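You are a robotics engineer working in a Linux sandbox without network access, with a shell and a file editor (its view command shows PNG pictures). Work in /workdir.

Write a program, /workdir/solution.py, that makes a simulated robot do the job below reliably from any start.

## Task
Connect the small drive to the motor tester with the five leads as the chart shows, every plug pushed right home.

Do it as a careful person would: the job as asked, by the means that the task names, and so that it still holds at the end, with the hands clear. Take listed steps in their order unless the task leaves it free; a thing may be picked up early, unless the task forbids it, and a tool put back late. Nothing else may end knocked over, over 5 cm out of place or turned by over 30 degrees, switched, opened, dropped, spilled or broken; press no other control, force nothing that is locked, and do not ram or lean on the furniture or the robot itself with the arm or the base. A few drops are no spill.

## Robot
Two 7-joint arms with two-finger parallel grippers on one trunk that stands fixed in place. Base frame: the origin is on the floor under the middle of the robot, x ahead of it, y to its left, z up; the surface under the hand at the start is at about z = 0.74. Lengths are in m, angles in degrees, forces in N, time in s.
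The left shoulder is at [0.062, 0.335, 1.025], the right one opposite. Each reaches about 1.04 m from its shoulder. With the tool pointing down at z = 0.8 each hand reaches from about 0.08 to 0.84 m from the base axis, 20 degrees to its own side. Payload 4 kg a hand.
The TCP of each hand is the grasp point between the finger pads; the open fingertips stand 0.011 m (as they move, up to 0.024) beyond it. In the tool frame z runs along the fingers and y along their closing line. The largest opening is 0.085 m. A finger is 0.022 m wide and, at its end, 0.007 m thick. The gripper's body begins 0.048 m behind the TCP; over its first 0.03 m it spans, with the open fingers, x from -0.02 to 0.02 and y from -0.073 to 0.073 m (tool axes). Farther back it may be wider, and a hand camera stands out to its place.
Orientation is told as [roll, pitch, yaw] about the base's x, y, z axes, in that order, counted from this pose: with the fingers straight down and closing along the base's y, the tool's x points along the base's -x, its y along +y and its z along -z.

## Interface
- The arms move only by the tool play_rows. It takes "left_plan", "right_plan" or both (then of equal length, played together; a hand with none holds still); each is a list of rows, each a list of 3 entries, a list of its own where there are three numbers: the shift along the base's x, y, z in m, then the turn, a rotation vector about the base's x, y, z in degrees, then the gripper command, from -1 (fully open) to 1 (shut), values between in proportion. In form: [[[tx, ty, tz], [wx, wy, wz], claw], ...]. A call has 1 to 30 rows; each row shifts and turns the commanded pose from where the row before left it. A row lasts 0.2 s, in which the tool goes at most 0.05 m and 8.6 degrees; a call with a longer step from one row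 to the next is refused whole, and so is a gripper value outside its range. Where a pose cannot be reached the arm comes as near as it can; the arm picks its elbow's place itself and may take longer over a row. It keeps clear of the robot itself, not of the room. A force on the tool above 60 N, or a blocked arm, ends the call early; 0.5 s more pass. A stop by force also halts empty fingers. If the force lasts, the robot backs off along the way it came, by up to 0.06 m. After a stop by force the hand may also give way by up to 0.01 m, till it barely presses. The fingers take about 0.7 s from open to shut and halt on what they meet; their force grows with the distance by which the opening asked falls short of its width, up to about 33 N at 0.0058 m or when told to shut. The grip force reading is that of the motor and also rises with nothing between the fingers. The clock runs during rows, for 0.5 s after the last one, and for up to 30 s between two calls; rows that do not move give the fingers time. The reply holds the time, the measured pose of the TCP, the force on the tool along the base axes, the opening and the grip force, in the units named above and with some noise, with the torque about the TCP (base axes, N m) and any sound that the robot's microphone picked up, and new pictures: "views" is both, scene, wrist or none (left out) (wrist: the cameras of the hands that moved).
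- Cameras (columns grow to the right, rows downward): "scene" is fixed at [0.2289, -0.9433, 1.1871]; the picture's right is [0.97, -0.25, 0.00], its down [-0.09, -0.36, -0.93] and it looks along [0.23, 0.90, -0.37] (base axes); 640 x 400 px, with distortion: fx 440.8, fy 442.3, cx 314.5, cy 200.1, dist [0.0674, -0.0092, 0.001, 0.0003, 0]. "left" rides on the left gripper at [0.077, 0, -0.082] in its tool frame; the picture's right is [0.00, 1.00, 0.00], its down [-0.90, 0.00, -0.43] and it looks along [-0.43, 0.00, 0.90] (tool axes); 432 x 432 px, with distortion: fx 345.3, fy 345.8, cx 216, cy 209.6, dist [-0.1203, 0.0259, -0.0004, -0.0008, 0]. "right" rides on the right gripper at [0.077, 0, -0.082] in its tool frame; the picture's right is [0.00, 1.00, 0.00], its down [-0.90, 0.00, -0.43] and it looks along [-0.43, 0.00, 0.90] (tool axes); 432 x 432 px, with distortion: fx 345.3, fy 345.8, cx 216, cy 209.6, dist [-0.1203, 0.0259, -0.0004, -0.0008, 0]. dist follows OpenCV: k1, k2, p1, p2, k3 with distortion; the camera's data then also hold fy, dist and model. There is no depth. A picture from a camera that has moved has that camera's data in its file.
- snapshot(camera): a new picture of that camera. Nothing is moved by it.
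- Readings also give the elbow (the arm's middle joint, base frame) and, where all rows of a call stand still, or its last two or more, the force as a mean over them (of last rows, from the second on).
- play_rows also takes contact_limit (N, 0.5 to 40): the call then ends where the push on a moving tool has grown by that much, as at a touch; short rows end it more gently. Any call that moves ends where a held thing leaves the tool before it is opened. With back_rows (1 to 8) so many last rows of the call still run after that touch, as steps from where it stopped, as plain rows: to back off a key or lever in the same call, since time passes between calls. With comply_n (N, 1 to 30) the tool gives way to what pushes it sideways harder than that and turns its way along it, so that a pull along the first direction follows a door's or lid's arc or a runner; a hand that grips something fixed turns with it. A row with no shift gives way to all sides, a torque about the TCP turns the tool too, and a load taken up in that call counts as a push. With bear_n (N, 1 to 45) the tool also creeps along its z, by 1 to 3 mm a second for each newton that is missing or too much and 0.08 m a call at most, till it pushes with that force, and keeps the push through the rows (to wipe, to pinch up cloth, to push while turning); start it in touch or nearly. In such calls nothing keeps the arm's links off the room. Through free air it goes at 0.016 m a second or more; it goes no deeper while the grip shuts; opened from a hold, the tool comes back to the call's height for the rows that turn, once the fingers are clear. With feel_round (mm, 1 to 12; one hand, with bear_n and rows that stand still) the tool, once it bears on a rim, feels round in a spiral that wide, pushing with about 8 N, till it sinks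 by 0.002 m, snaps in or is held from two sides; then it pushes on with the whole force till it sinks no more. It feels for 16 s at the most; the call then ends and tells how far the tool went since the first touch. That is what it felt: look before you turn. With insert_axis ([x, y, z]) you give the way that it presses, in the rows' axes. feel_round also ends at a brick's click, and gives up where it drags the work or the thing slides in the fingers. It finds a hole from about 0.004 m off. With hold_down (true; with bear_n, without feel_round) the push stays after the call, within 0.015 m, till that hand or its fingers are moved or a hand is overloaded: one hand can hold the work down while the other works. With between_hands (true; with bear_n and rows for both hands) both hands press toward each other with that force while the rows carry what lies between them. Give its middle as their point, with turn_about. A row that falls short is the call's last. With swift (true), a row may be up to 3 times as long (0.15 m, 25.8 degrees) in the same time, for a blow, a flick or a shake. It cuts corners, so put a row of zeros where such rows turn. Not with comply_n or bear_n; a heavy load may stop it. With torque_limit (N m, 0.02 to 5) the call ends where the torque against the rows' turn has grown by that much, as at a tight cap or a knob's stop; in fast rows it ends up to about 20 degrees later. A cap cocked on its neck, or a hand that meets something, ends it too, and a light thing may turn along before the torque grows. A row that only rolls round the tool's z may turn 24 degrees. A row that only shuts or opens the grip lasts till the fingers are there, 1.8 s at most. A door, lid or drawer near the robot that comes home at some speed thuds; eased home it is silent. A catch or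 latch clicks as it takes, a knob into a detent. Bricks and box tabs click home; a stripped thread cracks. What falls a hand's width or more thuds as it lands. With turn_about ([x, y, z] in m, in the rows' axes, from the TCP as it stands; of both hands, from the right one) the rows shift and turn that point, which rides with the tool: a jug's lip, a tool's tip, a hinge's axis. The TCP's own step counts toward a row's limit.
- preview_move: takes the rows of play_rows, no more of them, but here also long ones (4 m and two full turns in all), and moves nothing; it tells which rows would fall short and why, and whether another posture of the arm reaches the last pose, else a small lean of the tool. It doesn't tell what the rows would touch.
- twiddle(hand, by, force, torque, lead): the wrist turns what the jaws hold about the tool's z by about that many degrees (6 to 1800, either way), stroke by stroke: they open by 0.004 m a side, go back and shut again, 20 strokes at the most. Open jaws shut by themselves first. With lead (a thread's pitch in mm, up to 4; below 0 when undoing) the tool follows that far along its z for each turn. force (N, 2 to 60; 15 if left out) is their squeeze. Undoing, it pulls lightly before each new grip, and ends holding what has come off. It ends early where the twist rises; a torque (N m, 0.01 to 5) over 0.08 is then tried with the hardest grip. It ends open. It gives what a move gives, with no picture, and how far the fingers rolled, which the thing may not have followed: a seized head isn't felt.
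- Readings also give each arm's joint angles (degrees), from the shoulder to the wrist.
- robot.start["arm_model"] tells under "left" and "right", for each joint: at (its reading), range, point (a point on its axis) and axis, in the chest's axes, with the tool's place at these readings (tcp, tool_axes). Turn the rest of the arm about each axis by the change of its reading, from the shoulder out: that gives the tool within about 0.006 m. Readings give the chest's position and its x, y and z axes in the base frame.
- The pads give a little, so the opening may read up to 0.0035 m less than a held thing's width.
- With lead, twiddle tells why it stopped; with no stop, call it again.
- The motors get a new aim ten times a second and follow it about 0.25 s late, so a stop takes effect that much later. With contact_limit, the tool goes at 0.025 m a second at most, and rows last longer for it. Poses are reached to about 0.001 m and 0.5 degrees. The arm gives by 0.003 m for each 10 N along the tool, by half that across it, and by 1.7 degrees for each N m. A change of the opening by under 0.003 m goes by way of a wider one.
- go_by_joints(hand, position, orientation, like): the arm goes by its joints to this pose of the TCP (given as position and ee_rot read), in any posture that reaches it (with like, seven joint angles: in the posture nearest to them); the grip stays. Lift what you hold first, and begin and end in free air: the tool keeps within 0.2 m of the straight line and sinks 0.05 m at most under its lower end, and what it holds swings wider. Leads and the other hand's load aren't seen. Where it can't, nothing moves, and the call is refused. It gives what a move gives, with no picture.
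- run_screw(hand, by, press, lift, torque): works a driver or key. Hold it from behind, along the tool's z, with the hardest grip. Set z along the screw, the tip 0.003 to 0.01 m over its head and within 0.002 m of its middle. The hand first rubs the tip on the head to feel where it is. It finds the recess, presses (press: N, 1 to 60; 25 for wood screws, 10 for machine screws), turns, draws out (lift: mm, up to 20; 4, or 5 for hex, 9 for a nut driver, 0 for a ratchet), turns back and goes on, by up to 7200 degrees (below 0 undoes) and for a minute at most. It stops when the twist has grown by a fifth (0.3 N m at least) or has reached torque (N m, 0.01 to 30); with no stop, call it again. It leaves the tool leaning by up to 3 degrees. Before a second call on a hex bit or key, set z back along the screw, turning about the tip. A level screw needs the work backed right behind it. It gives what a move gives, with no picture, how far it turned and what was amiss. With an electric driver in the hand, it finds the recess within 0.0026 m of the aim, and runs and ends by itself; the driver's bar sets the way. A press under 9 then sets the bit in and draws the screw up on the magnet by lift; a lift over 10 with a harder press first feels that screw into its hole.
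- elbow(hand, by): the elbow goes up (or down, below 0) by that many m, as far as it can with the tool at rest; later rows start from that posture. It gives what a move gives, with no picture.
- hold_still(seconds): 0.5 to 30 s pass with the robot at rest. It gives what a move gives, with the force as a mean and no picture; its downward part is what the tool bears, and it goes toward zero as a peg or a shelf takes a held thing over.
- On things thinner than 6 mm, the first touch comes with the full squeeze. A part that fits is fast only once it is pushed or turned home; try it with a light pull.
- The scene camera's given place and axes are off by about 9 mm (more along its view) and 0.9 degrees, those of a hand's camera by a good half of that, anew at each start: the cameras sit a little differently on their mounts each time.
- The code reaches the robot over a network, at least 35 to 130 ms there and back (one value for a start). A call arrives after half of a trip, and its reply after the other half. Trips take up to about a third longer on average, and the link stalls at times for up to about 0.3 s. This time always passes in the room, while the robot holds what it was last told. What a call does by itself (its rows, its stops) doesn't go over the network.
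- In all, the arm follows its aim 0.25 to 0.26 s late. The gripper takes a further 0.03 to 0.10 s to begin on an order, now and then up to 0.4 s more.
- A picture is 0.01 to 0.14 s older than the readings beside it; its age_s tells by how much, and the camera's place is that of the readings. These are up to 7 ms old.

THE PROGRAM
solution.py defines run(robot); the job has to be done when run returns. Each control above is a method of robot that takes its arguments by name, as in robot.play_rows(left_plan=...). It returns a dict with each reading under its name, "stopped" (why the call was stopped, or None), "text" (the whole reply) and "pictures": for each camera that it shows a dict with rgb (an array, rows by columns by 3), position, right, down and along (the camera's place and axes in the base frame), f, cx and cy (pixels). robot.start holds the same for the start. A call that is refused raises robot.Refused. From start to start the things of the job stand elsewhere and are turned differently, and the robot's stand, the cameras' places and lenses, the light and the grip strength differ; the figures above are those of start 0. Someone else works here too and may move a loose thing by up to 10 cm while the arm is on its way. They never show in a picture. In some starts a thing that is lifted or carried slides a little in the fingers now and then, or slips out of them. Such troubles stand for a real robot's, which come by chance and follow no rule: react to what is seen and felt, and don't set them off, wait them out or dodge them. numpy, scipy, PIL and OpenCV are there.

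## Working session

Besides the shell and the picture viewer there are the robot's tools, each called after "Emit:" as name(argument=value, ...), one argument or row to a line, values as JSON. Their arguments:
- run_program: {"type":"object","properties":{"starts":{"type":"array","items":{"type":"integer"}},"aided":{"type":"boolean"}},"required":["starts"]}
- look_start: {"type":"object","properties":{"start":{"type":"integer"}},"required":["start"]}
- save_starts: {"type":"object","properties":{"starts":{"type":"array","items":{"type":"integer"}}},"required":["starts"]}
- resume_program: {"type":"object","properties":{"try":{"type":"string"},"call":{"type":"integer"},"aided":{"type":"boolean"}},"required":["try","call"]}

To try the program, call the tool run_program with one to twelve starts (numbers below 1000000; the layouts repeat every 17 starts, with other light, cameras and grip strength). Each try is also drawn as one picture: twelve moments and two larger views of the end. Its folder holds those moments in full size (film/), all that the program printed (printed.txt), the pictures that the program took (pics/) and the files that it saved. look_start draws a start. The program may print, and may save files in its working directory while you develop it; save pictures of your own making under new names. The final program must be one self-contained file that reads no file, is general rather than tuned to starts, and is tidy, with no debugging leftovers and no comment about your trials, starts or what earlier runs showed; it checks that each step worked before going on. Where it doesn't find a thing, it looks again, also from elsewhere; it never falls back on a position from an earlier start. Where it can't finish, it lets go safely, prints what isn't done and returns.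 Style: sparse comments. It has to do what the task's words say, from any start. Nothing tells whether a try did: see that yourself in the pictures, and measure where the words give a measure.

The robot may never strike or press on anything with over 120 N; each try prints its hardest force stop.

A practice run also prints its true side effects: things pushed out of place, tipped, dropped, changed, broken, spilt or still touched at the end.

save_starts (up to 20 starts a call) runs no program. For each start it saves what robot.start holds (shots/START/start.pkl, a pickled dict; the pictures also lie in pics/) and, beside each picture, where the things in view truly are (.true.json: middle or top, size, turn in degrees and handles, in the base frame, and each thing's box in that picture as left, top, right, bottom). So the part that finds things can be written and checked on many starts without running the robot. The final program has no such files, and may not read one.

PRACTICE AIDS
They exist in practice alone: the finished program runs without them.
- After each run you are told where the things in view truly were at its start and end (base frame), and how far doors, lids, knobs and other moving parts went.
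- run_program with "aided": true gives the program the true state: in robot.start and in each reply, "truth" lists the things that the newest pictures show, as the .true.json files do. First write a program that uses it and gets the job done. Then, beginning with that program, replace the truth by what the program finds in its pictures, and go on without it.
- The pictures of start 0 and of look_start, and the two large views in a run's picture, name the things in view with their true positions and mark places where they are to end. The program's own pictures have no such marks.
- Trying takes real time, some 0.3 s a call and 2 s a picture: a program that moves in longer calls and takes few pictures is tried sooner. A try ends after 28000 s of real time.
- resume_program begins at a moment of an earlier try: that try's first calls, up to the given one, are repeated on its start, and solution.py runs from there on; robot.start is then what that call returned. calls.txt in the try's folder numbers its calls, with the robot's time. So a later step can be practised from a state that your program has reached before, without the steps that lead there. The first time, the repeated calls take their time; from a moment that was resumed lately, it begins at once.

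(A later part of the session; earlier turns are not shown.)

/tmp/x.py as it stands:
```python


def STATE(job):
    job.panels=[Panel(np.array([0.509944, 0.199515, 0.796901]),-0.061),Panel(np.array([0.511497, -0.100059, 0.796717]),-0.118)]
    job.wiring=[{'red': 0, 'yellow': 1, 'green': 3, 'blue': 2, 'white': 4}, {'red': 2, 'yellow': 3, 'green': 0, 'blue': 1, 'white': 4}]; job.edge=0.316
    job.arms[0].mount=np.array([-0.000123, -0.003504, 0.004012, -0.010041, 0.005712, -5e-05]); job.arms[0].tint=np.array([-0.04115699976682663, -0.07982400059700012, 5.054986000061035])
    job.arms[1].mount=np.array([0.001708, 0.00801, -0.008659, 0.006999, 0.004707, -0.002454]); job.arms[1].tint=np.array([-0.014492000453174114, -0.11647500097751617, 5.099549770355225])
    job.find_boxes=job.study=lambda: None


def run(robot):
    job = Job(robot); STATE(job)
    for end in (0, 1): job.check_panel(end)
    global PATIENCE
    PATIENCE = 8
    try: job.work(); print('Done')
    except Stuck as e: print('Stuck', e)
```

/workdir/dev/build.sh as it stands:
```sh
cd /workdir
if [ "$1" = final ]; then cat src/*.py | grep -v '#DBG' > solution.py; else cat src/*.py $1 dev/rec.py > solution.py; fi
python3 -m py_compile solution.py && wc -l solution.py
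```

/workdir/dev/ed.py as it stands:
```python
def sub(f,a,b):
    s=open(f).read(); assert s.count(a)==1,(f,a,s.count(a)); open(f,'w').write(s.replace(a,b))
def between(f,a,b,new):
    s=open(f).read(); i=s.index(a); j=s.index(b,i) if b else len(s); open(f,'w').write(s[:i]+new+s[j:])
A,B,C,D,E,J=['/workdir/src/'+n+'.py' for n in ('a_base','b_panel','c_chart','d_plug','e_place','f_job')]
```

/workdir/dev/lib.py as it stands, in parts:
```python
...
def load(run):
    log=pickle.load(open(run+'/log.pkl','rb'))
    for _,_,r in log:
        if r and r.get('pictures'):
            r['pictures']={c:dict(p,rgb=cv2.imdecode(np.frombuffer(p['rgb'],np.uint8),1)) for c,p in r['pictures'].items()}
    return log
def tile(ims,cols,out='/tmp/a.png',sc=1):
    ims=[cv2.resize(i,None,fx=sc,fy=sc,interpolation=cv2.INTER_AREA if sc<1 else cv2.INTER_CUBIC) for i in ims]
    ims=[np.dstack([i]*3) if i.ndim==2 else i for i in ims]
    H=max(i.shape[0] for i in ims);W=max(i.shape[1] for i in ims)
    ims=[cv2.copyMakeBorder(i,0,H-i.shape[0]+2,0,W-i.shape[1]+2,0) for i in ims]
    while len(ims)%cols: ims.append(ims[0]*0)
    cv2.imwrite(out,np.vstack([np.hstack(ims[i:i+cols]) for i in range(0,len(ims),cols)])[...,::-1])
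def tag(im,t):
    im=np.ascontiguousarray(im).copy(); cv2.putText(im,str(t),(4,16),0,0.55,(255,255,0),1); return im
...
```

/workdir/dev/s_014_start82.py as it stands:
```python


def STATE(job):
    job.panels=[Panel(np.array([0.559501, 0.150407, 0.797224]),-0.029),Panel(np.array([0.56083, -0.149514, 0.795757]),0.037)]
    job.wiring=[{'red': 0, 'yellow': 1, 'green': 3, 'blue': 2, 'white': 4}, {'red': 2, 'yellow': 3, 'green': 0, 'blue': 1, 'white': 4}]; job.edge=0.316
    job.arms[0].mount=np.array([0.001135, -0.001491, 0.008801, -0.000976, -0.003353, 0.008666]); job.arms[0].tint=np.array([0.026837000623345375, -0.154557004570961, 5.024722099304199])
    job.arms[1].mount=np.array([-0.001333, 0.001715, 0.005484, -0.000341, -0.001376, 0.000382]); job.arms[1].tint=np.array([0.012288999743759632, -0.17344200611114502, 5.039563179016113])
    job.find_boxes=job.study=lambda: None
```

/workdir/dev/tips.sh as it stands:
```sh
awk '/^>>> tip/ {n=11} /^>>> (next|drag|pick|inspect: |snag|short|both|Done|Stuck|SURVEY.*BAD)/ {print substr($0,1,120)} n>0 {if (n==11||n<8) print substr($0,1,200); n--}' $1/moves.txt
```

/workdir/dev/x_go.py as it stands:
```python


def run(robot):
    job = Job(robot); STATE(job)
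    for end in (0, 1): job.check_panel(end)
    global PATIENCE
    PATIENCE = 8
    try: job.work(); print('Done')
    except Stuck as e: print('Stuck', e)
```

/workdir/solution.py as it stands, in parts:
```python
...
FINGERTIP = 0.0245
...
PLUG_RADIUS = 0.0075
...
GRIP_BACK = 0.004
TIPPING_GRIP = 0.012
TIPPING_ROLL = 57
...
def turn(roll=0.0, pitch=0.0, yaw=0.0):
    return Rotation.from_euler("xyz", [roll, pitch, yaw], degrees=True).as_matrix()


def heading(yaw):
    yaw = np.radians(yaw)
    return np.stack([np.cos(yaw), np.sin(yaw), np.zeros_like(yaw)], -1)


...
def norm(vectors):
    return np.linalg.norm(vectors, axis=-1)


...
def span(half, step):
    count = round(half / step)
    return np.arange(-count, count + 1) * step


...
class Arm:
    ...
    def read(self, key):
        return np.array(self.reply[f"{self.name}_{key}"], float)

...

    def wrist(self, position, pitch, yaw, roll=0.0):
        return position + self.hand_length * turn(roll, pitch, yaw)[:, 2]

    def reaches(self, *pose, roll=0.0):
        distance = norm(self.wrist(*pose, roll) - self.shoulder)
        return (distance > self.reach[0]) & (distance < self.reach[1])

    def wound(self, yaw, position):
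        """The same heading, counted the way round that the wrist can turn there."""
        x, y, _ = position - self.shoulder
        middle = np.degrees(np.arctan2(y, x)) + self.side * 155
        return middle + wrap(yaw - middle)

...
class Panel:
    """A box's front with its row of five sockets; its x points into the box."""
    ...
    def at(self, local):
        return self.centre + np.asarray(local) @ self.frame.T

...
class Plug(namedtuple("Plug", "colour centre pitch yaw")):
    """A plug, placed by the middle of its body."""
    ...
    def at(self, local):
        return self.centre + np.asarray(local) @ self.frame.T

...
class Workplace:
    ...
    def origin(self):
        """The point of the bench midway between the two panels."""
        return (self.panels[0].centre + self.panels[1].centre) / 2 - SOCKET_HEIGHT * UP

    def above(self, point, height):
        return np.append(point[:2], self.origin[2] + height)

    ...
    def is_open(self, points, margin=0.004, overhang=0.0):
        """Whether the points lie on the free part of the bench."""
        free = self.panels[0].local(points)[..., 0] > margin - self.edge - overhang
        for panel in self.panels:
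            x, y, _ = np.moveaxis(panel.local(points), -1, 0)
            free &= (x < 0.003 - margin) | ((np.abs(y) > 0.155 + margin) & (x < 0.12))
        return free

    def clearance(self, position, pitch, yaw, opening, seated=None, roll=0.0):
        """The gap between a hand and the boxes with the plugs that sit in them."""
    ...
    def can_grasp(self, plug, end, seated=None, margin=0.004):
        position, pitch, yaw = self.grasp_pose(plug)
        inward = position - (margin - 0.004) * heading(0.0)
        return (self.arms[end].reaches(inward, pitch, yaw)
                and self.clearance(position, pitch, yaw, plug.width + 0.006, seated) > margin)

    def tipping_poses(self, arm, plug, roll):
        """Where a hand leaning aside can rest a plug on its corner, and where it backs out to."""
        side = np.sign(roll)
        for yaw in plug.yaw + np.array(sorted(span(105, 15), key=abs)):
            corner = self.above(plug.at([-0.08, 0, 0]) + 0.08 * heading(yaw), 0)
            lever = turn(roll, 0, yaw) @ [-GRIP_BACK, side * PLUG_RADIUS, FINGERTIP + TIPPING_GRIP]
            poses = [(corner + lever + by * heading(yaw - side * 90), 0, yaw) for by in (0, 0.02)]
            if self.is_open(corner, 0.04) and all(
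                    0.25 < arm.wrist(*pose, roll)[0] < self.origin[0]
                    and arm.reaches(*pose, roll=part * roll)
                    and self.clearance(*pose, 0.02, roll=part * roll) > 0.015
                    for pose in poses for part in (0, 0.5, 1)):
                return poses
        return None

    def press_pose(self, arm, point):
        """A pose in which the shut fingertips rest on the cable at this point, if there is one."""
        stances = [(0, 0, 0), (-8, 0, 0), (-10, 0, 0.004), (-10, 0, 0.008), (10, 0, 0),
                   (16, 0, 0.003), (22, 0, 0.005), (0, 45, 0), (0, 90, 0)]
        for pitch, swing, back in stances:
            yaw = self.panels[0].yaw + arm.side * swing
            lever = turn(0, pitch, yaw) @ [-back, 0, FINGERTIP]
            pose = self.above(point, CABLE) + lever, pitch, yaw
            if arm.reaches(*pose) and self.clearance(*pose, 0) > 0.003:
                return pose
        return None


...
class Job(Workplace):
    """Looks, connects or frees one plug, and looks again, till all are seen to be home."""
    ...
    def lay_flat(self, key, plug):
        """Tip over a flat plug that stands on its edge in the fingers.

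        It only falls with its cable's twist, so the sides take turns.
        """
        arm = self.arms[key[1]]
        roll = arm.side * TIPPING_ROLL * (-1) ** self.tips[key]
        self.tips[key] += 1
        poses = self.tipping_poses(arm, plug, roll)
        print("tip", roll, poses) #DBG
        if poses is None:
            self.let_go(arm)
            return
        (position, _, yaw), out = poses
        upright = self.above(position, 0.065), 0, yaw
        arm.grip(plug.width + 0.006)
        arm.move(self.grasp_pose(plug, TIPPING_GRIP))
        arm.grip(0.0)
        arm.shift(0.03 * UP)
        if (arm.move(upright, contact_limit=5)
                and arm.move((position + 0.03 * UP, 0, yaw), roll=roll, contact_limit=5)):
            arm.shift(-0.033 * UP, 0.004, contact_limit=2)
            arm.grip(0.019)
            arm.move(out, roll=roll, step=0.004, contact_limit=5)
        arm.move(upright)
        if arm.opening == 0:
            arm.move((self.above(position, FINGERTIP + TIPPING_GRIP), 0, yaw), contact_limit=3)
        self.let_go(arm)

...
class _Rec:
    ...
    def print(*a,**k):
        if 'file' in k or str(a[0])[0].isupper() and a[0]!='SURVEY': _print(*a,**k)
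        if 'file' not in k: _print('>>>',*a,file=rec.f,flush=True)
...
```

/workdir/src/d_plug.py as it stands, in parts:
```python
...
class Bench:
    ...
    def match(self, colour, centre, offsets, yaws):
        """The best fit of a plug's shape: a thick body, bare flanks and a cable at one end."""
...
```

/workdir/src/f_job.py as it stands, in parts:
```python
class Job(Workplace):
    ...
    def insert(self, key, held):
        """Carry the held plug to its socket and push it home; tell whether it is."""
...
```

View /tmp/a.png

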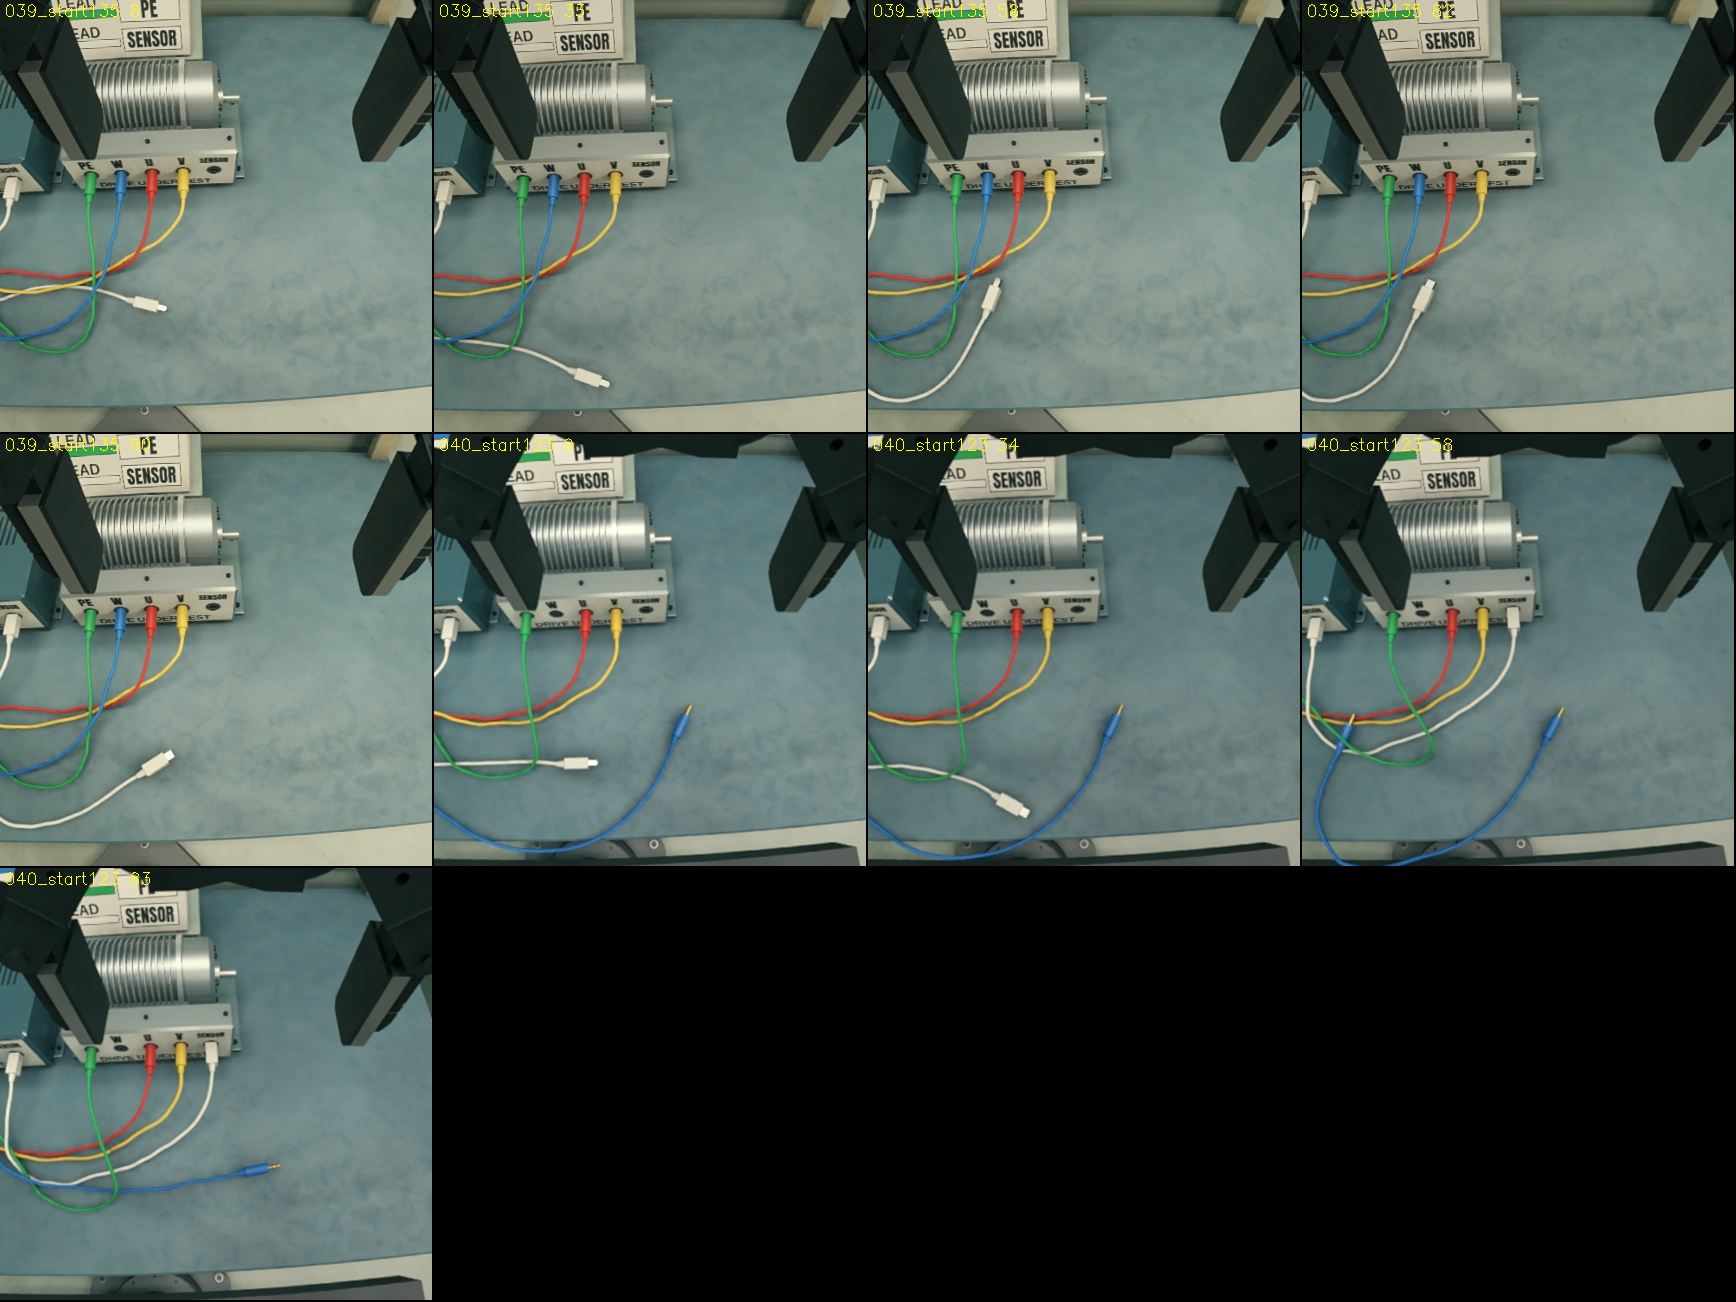

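```bash
cd /workdir && python3 - <<'E'
exec(open('dev/ed.py').read())
between(A,"    def wrist(self","    def wound(",'''    def wrist(self, position, pitch, yaw, roll=0.0):
        return position + self.hand_length * turn(roll, pitch, yaw)[:, 2]

    def reaches(self, *pose, roll=0.0):
        """Whether the elbow allows this pose; a hand that leans aside needs it more bent."""
        distance = norm(self.wrist(*pose, roll) - self.shoulder)
        return self.reach[0] < distance < self.reach[1] - 0.0003 * abs(roll)

''')
between(E,"    def tipping_poses(","    def press_pose(",'''    def tipping_poses(self, arm, plug, roll):
        """Where a hand leaning aside can rest a plug on its corner, and where it backs out to."""
        side = np.sign(roll)
        for back, swing in itertools.product((0.08, 0.02), sorted(span(105, 15), key=abs)):
            yaw = plug.yaw + swing
            corner = self.above(plug.at([-back, 0, 0]) + 0.08 * heading(yaw), 0)
            lever = turn(roll, 0, yaw) @ [-GRIP_BACK, side * PLUG_RADIUS, FINGERTIP + TIPPING_GRIP]
            poses = [(corner + lever + by * heading(yaw - side * 90), 0, yaw) for by in (0, 0.02)]
            if self.is_open(corner + 0.04 * heading(yaw), 0.04) and all(
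                    0.25 < arm.wrist(*pose, roll)[0] < self.origin[0]
                    and arm.reaches(*pose, roll=part * roll)
                    and self.clearance(*pose, 0.02, roll=part * roll) > 0.015
                    for pose in poses for part in (0, 0.5, 1)):
                return poses
        return None

''')
sub(J,"It only falls with its cable's twist, so the sides take turns.","It only falls with its cable's twist, which is mostly towards the boxes.")
sub(J,"roll = arm.side * TIPPING_ROLL * (-1) ** self.tips[key]","roll = TIPPING_ROLL * (arm.side if self.tips[key] % 3 < 2 else -arm.side)")
sub(J,"        (position, _, yaw), out = poses\n","        self.tries[key] = min(self.tries[key], 2)\n        (position, _, yaw), out = poses\n")
E
grep -n "reaches(" src/*.py | cut -c1-150
cat dev/s_014_start82.py dev/x_go.py > /tmp/x.py; sh dev/build.sh /tmp/x.py
python3 - <<'E'
import pickle,numpy as np,time
import solution as S
class R: start=pickle.load(open('/workdir/shots/0/start.pkl','rb'))
rng=np.random.default_rng(0)
for px,my in [(.51,.05),(.56,-.1),(.56,0),(.61,-.15),(.61,.05),(.66,-.1),(.66,0)]:
    job=S.Job(R); S.STATE(job); job.panels=[S.Panel(np.array([px,my+s*.15,.797]),0) for s in (1,-1)]
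    out=[]
    for end in (0,1):
        job.seated=set(job.KEYS)-{('white',end)}; arm=job.arms[end]; n=0; ok=[0,0]
        while n<60:
            p=S.Plug('white',np.array([px-rng.uniform(.05,.27),my+arm.side*rng.uniform(.1,.42),.748]),0,arm.side*90+rng.uniform(-40,40))
            if not job.can_grasp(p,end): continue
            n+=1
            for i,r in enumerate((1,-1)): ok[i]+=job.tipping_poses(arm,p,r*arm.side*57) is not None
        out.append(ok)
    print(px,my,out)
E
```

```text
src/a_base.py:164:    def reaches(self, *pose, roll=0.0):
src/e_place.py:106:        return (self.arms[end].reaches(inward, pitch, yaw)
src/e_place.py:119:                    and arm.reaches(*pose, roll=part * roll)
src/e_place.py:133:            if arm.reaches(*pose) and self.clearance(*pose, 0) > 0.003:
src/e_place.py:190:                and place.arms[self.end].reaches(position + shift, pitch, yaw)
src/f_job.py:52:        while height > TRAVEL_HEIGHT and not arm.reaches(self.above(arm.position, height), *angles):
1507 solution.py
0.51 0.05 [[60, 59], [60, 60]]
0.56 -0.1 [[57, 60], [60, 60]]
0.56 0 [[59, 60], [60, 60]]
0.61 -0.15 [[49, 60], [60, 60]]
0.61 0.05 [[59, 60], [60, 60]]
0.66 -0.1 [[56, 60], [60, 60]]
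0.66 0 [[58, 60], [59, 60]]
```

Emit:
resume_program(
  try="014_start82",
  call=227,
  aided=true,
)

```text
start 82: the program ran to its end; ended at 929 s after 175 calls; force stops 0; side effects: none; picture: runs/041_start82/film.png
truly, at the start (base frame, m): blue lead middle [0.284, 0.023, 0.743]; blue plug middle [0.27, 0.304, 0.747], turned 3.0 degrees; blue plug middle [0.298, -0.259, 0.747], turned -177.0 degrees; white lead middle [0.424, -0.055, 0.744]; white plug middle [0.469, 0.22, 0.748], turned -15.0 degrees; white plug middle [0.387, -0.332, 0.747], turned 172.0 degrees; red lead middle [0.39, 0.108, 0.743]; red plug middle [0.392, 0.39, 0.747], turned 0.0 degrees; red plug middle [0.388, -0.174, 0.747], turned 180.0 degrees; green lead middle [0.545, -0.117, 0.743]; green plug middle [0.547, 0.165, 0.747], turned -1.0 degrees; green plug middle [0.542, -0.399, 0.747], turned 179.0 degrees; yellow lead middle [0.458, 0.02, 0.743]; yellow plug middle [0.451, 0.301, 0.747], turned -6.0 degrees; yellow plug middle [0.466, -0.261, 0.747], turned -179.0 degrees
truly, at the end (base frame, m): blue lead middle [0.409, 0.028, 0.765]; blue plug middle [0.546, 0.15, 0.796], turned -90.0 degrees; blue plug middle [0.546, -0.105, 0.795], turned -90.0 degrees; white lead middle [0.403, -0.034, 0.758]; white plug middle [0.543, 0.061, 0.796], turned -92.0 degrees; white plug middle [0.277, -0.251, 0.748], turned 160.0 degrees; red lead middle [0.438, 0.038, 0.765]; red plug middle [0.546, 0.24, 0.796], turned -89.0 degrees; red plug middle [0.546, -0.15, 0.796], turned -90.0 degrees; green lead middle [0.424, 0.031, 0.768]; green plug middle [0.546, 0.105, 0.796], turned 91.0 degrees; green plug middle [0.546, -0.06, 0.796], turned -90.0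 degrees; yellow lead middle [0.44, 0.002, 0.768]; yellow plug middle [0.546, 0.195, 0.796], turned -90.0 degrees; yellow plug middle [0.546, -0.195, 0.796], turned -90.0 degrees
Stuck too many attempts in a row failed
```

```bash
cd /workdir && sh dev/tips.sh runs/041_start82 | grep "^>>>" | cut -c1-110; cat > dev/surveys.py <<'E'
import sys; sys.path.insert(0,'dev')
from lib import *
ims=[]
log=load(sys.argv[1])
for i,(n,kw,rep) in enumerate(log):
    if n=='snapshot' and kw['camera']=='right' and log[i-1][0]=='snapshot' and int(sys.argv[2])<=i<=int(sys.argv[3]):
        ims.append(tag(np.hstack([log[i-1][2]['pictures']['left']['rgb'][::-1,::-1][130:,130:],rep['pictures']['right']['rgb'][::-1,::-1][130:,:330]]),i))
tile(ims,3,sc=0.9)
E
python3 dev/surveys.py runs/041_start82 0 999
```

```text
>>> next ('white', 1) [ 0.3722 -0.2936  0.747 ] -96
>>> tip -57 [(array([ 0.3379, -0.2794,  0.7657]), 0, -142.0863888113363), (array([ 0.3502, -0.2952,  0.7657]),
>>> next ('blue', 1) [ 0.2962 -0.2636  0.747 ] -90
>>> pick failed 9.207646688223856e-05 -0.009096082420210802 0.0216 0.7806
>>> next ('blue', 0) [0.3132 0.2734 0.747 ] 64
>>> short -0.0049807486089078895
>>> next ('white', 1) [ 0.3222 -0.2816  0.747 ] -120
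>>> pick failed 0.0008106736351634293 -0.0004715854212446746 0.0229 0.7713
>>> next ('blue', 1) [ 0.2942 -0.2556  0.747 ] -86
>>> short -0.0036311117779472893
>>> next ('white', 1) [ 0.3212 -0.2826  0.747 ] -120
>>> drag ('white', 1) [ 0.3212 -0.2826  0.747 ] cost 0.47000000596046443 [ 0.3439 -0.2449  0.769 ] 0 -0.029 [-
>>> next ('white', 1) [ 0.2752 -0.2536  0.747 ] -136
>>> drag ('white', 1) [ 0.2752 -0.2536  0.747 ] cost 0.7130519076445943 [ 0.3077 -0.224   0.769 ] 0 -0.029 [0.
>>> SURVEY 8 edge 0.316 missing [] BAD [(('white', 1), array([ 0.2592, -0.2176,  0.747 ]))]
>>> next ('white', 1) [ 0.2592 -0.2176  0.747 ] -148
>>> drag ('white', 1) [ 0.2592 -0.2176  0.747 ] cost 0.7221726367413528 [ 0.2971 -0.1954  0.769 ] 0 -0.029 [0.
>>> next ('white', 1) [ 0.2612 -0.2366  0.747 ] -142
>>> drag ('white', 1) [ 0.2612 -0.2366  0.747 ] cost 0.6341709596860584 [ 0.2966 -0.2105  0.769 ] 0 -0.029 [0.
>>> SURVEY 11 edge 0.316 missing [] BAD [(('white', 1), array([ 0.2622, -0.2016,  0.747 ]))]
>>> next ('white', 1) [ 0.2622 -0.2016  0.747 ] -152
>>> SURVEY 13 edge 0.316 missing [] BAD [(('white', 1), array([ 0.2642, -0.2006,  0.747 ]))]
>>> next ('white', 1) [ 0.2642 -0.2006  0.747 ] -152
>>> drag ('white', 1) [ 0.2642 -0.2006  0.747 ] cost 1.1466856745608502 [ 0.3288 -0.1647  0.769 ] 0 -0.029 [ 0
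>>> next ('white', 1) [ 0.2602 -0.2416  0.747 ] -142
>>> drag ('white', 1) [ 0.2602 -0.2416  0.747 ] cost 0.8787050139505431 [ 0.3121 -0.2043  0.769 ] 0 -0.029 [0.
>>> next ('white', 1) [ 0.2852 -0.2606  0.747 ] -132
>>> drag ('white', 1) [ 0.2852 -0.2606  0.747 ] cost 1.4355276535445407 [ 0.3368 -0.2077  0.769 ] 0 -0.029 [0.
>>> Stuck too many attempts in a row failed
```

View /tmp/a.png

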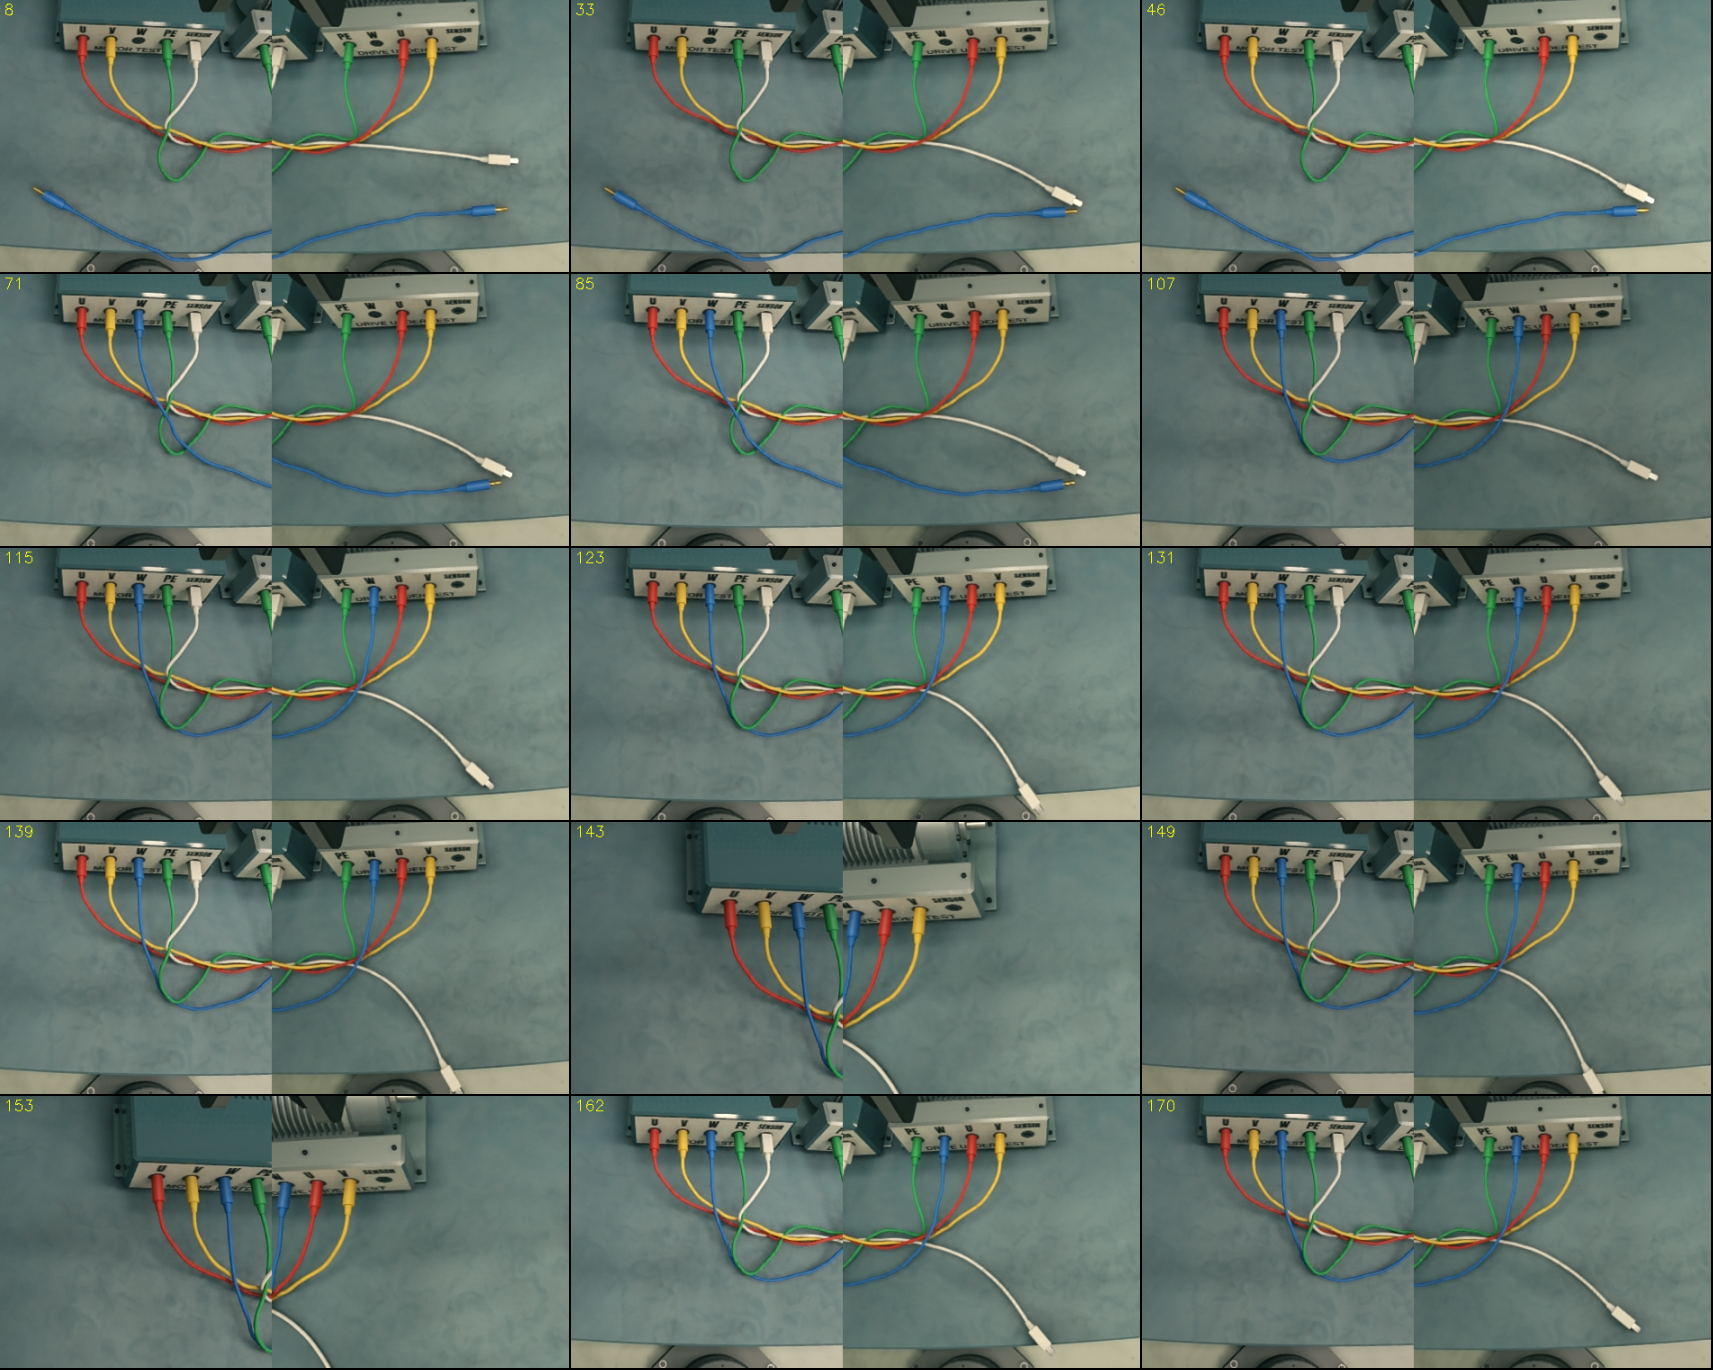

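```bash
cd /workdir && sh dev/tips.sh runs/041_start82 | sed -n 3,9p | cut -c1-150; grep "^>>> drag" runs/041_start82/moves.txt | cut -c22-200; python3 - <<'E'
import sys; sys.path.insert(0,'dev')
from lib import *
log=load('runs/041_start82')
for i,(n,kw,rep) in enumerate(log):
    if n=='snapshot' and kw['camera']=='right': print(i,[(t['centre'],round(t['foot_top_z'][1]-t['foot_top_z'][0],3)) for t in rep['truth'] if t['name']=='white plug' and t['centre'][2]<.79],end='; ')
E
cat dev/dragstat.py | head -40
```

```text
19 play_rows 497.9 (4)  r [0.3718, -0.2876, 0.807] [0.0, 0.0, -96.9] [-0.5, 0.2, -0.3] 0.015 [-6, 28, -18, 129, 19, 26, 56] 
20 play_rows 499.9 (10) {'contact_limit': 5} r [0.3399, -0.2795, 0.8041] [0.0, 0.1, -142.1] [-0.3, 0.7, -0.4] 0.0152 [6, 25, -5, 135, 6, 20, 22] 
21 play_rows 501.9 (8) {'contact_limit': 5} r [0.3378, -0.2781, 0.7951] [-56.7, 0.0, -142.3] [0.3, -0.3, -0.9] 0.0152 [-36, 60, -26, 102, -11, 68, 59]
22 play_rows 504.0 (7) {'contact_limit': 2} r [0.3373, -0.2787, 0.7761] [-57.1, -0.2, -142.3] [0.4, -0.4, 1.5] 0.0148 [-36, 63, -25, 101, -10, 67, 60]
23 play_rows 505.2 (3)  r [0.3372, -0.2787, 0.7761] [-57.1, -0.2, -142.3] [-0.8, 0.0, -1.4] 0.0191 [-36, 63, -25, 101, -10, 67, 60] 
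24 play_rows 507.0 (5) {'contact_limit': 5} r [0.3504, -0.2945, 0.7661] [-56.7, 0.0, -141.8] [-0.6, 1.8, 1.9] 0.0185 [-36, 65, -24, 97, -9, 69, 60] 
25 play_rows 509.1 (2)  r [0.3383, -0.2801, 0.8031] [-0.4, 0.6, -142.3] [-1.1, -0.1, -0.7] 0.0191 [5, 25, -5, 136, 5, 20, 23] 
 [ 0.3212 -0.2826  0.747 ] cost 0.47000000596046443 [ 0.3439 -0.2449  0.769 ] 0 -0.029 [-0.02    0.0346  0.    ]
 [ 0.2752 -0.2536  0.747 ] cost 0.7130519076445943 [ 0.3077 -0.224   0.769 ] 0 -0.029 [0.   0.04 0.  ]
 [ 0.2592 -0.2176  0.747 ] cost 0.7221726367413528 [ 0.2971 -0.1954  0.769 ] 0 -0.029 [0.0386 0.0104 0.    ]
 [ 0.2612 -0.2366  0.747 ] cost 0.6341709596860584 [ 0.2966 -0.2105  0.769 ] 0 -0.029 [0.0104 0.0386 0.    ]
 [ 0.2642 -0.2006  0.747 ] cost 1.1466856745608502 [ 0.3288 -0.1647  0.769 ] 0 -0.029 [ 0.0283 -0.0283  0.    ]
 [ 0.2602 -0.2416  0.747 ] cost 0.8787050139505431 [ 0.3121 -0.2043  0.769 ] 0 -0.029 [0.04 0.   0.  ]
 [ 0.2852 -0.2606  0.747 ] cost 1.4355276535445407 [ 0.3368 -0.2077  0.769 ] 0 -0.029 [0.02   0.0346 0.    ]
8 [([0.371, -0.292, 0.748], 0.017)]; 33 [([0.319, -0.28, 0.748], 0.017)]; 46 [([0.321, -0.281, 0.748], 0.017)]; 71 [([0.321, -0.281, 0.748], 0.017)]; 85 [([0.321, -0.281, 0.748], 0.017)]; 107 [([0.321, -0.281, 0.748], 0.017)]; 115 [([0.276, -0.253, 0.748], 0.017)]; 123 [([0.245, -0.226, 0.748], 0.017)]; 131 [([0.259, -0.237, 0.748], 0.017)]; 139 [([0.236, -0.213, 0.748], 0.017)]; 143 [([0.236, -0.213, 0.748], 0.017)]; 149 [([0.236, -0.213, 0.748], 0.017)]; 153 [([0.236, -0.213, 0.748], 0.017)]; 162 [([0.256, -0.244, 0.748], 0.017)]; 170 [([0.285, -0.261, 0.748], 0.017)]; import sys,re,pickle,numpy as np
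for d in sys.argv[1:]:
    L=open(d+'/moves.txt').read().split('\n'); out=[]; want=None; prev=None
    for l in L:
        if l.startswith('>>> drag'): want=np.linalg.norm([float(x) for x in l[l.rindex('[')+1:-1].split()]); c=l[11]
        m=re.search(r"^(\d+) play_rows \S+ \(\d+\) (\{.*?\})? ?([lr]) (\[.*?\]) (\[.*?\]) (\[.*?\]) (\S+)",l)
        if not m: continue
        p=np.array(eval(m[4]))
        if m[2] and "'bear_n'" in m[2] and 'feel' not in m[2]:
            f=np.linalg.norm(eval(m[6]))
            out.append(f"{c}{np.linalg.norm(p-prev)*100:.0f}/{want*100:.0f}!{f:.0f}" if 'stopped in' in l else f'.{f:.0f}')
        prev=p
    print(d[5:].replace('_start',':'),' '.join(out))
```

```bash
cd /workdir && cat > dev/t_tow.py <<'E'
import glob,re,pickle,numpy as np,os
rows=[]
for d in sorted(glob.glob('runs/02[0-9]*')+glob.glob('runs/0[34]*')):
    if not os.path.exists(d+'/log.pkl'): continue
    L=open(d+'/moves.txt').read().split('\n')
    if not any(l.startswith('>>> drag') for l in L): continue
    log=pickle.load(open(d+'/log.pkl','rb')); n=0
    for l in L:
        m=re.match(r'(\d+) ',l)
        if m: n=int(m[1])
        m=re.match(r">>> drag \('(\w+)', (\d)\) \[(.*?)\] cost \S+ \[(.*?)\] \S+ \S+ \[(.*?)\]",l)
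        if not m: continue
        c,p,s=(np.array(m[i].split(),float) for i in (3,4,5))
        pull=[i for i in range(n+1,min(n+7,len(log))) if 'bear_n' in log[i][1]]
        if not pull or log[pull[0]][2]['stopped']: continue
        snaps=[i for i in range(pull[0],len(log)) if log[i][0]=='snapshot'][:2]
        T=[np.array(t['centre']) for i in snaps for t in log[i][2].get('truth',[]) if t['name']==m[1]+' plug']
        if not T: continue
        t=min(T,key=lambda t:np.linalg.norm(t-c-s/2))
        rows.append((d,c,p,s,t))
pickle.dump(rows,open('dev/tows.pkl','wb'))
E
python3 dev/t_tow.py; python3 - <<'E'
import pickle,numpy as np
rows=pickle.load(open('/workdir/dev/tows.pkl','rb')); print(len(rows))
N=np.linalg.norm; out=[]
for d,c,p,s,t in rows:
    c,p,s,t=c[:2],p[:2],s[:2],t[:2]; link=N(c-p); q=c.copy(); h=p.copy()
    for _ in range(8):
        h=h+s/8; o=q-h; q=h+o*link/max(link,N(o))
    r=c+s; u=(c-p)/link; v=np.array([-u[1],u[0]])
    out.append((link,N(s),abs(s@v),N(t-q),N(t-r),(t-q)@(r-q)/max((r-q)@(r-q),1e-6),N(t-(q+r)/2)))
o=np.array(out)
for lo,hi in [(0,.05),(.05,.07),(.07,.1),(.1,.4)]:
    for a,b in [(0,.05),(.05,.08),(.08,.2)]:
        k=(o[:,0]>=lo)&(o[:,0]<hi)&(o[:,1]>a)&(o[:,1]<=b)
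        if k.sum(): print(f'link {lo}-{hi} shift {a}-{b} n={k.sum()}','lat %.3f chain err %.3f rigid err %.3f mix %.2f half err %.3f'%tuple(np.median(o[k,2:],0)))
E
```

```text
330
link 0-0.05 shift 0-0.05 n=48 lat 0.032 chain err 0.035 rigid err 0.019 mix 1.23 half err 0.026
link 0-0.05 shift 0.05-0.08 n=63 lat 0.066 chain err 0.056 rigid err 0.012 mix 1.14 half err 0.033
link 0-0.05 shift 0.08-0.2 n=119 lat 0.069 chain err 0.059 rigid err 0.011 mix 1.11 half err 0.036
link 0.05-0.07 shift 0-0.05 n=8 lat 0.036 chain err 0.038 rigid err 0.026 mix 0.78 half err 0.027
link 0.05-0.07 shift 0.05-0.08 n=9 lat 0.049 chain err 0.029 rigid err 0.011 mix 0.94 half err 0.014
link 0.05-0.07 shift 0.08-0.2 n=15 lat 0.072 chain err 0.062 rigid err 0.011 mix 1.00 half err 0.035
link 0.07-0.1 shift 0-0.05 n=8 lat 0.009 chain err 0.015 rigid err 0.027 mix 0.12 half err 0.019
link 0.07-0.1 shift 0.05-0.08 n=3 lat 0.040 chain err 0.041 rigid err 0.025 mix 0.73 half err 0.037
link 0.07-0.1 shift 0.08-0.2 n=17 lat 0.098 chain err 0.070 rigid err 0.018 mix 0.92 half err 0.036
link 0.1-0.4 shift 0-0.05 n=12 lat 0.027 chain err 0.012 rigid err 0.032 mix -0.06 half err 0.019
link 0.1-0.4 shift 0.05-0.08 n=6 lat 0.016 chain err 0.012 rigid err 0.021 mix -0.40 half err 0.017
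link 0.1-0.4 shift 0.08-0.2 n=22 lat 0.061 chain err 0.056 rigid err 0.067 mix 0.48 half err 0.040
```

```bash
cd /workdir && python3 - <<'E'
exec(open('dev/ed.py').read())
f='dev/t_tow.py'
sub(f,"        m=re.match(r\">>> drag","        if l.startswith('>>> next'): yaw=float(l.split()[-1])\n        m=re.match(r\">>> drag")
sub(f,"np.array(t['centre']) for","np.r_[t['centre'],t['yaw']+90] for")
sub(f,"norm(t-c-s/2)","norm(t[:3]-c-s/2)")
sub(f,"(d,c,p,s,t)","(d,c,p,s,t,yaw)")
E
python3 dev/t_tow.py; python3 - <<'E'
import pickle,numpy as np,cv2
rows=pickle.load(open('/workdir/dev/tows.pkl','rb'))
N=np.linalg.norm; out=[]
for d,c,p,s,t,yaw in rows:
    dy=(t[3]-yaw+90)%180-90
    c,p,s,t=c[:2],p[:2],s[:2],t[:2]; link=N(c-p); u=(c-p)/link; v=np.array([-u[1],u[0]]); g=np.sign(s@v)
    out.append((link,s@u,abs(s@v),(t-c)@u,g*(t-c)@v,g*dy))
o=np.array(out)
def plot(x,y,xr,yr,title):
    im=np.full((420,420,3),255,np.uint8); P=lambda a,b:(int((a-xr[0])/(xr[1]-xr[0])*419),int(419-(b-yr[0])/(yr[1]-yr[0])*419))
    cv2.line(im,P(xr[0],0),P(xr[1],0),(0,0,0)); cv2.line(im,P(0,yr[0]),P(0,yr[1]),(0,0,0))
    if xr==yr: cv2.line(im,P(xr[0],xr[0]),P(xr[1],xr[1]),(180,180,180))
    for a,b,l in zip(x,y,o[:,0]): cv2.circle(im,P(a+np.random.randn()*.001,b),3,(255,0,0) if l<.05 else (0,170,0) if l<.07 else (0,160,255) if l<.1 else (0,0,255),-1)
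    cv2.putText(im,f'{title} {xr} {yr}',(3,14),0,.45,(0,0,0)); return im
k=o[:,2]>.03
cv2.imwrite('/tmp/a.png',np.hstack([plot(o[:,1],o[:,3],(-.18,.08),(-.18,.08),'along'),plot(o[:,2],o[:,4],(-.02,.2),(-.02,.2),'lat'),plot(o[:,2],o[:,5],(0,.18),(-90,90),'dyaw'),plot(o[:,0],np.where(k,o[:,4]/np.maximum(o[:,2],.01),-9),(0,.3),(-.5,2),'ratio')]))
k&=o[:,0]<.1; print(np.percentile(o[k,5],[10,25,50,75,90]),np.percentile(o[k,4]-o[k,2],[10,25,50,75,90]),np.percentile(o[k,3]-o[k,1],[10,25,50,75,90]))
E
```

```text
[-5.    2.   11.   25.25 39.  ] [-0.01864875 -0.00460425  0.00439646  0.01228634  0.02342558] [-0.00863443 -0.00137436  0.00310945  0.00776541  0.0117708 ]
```

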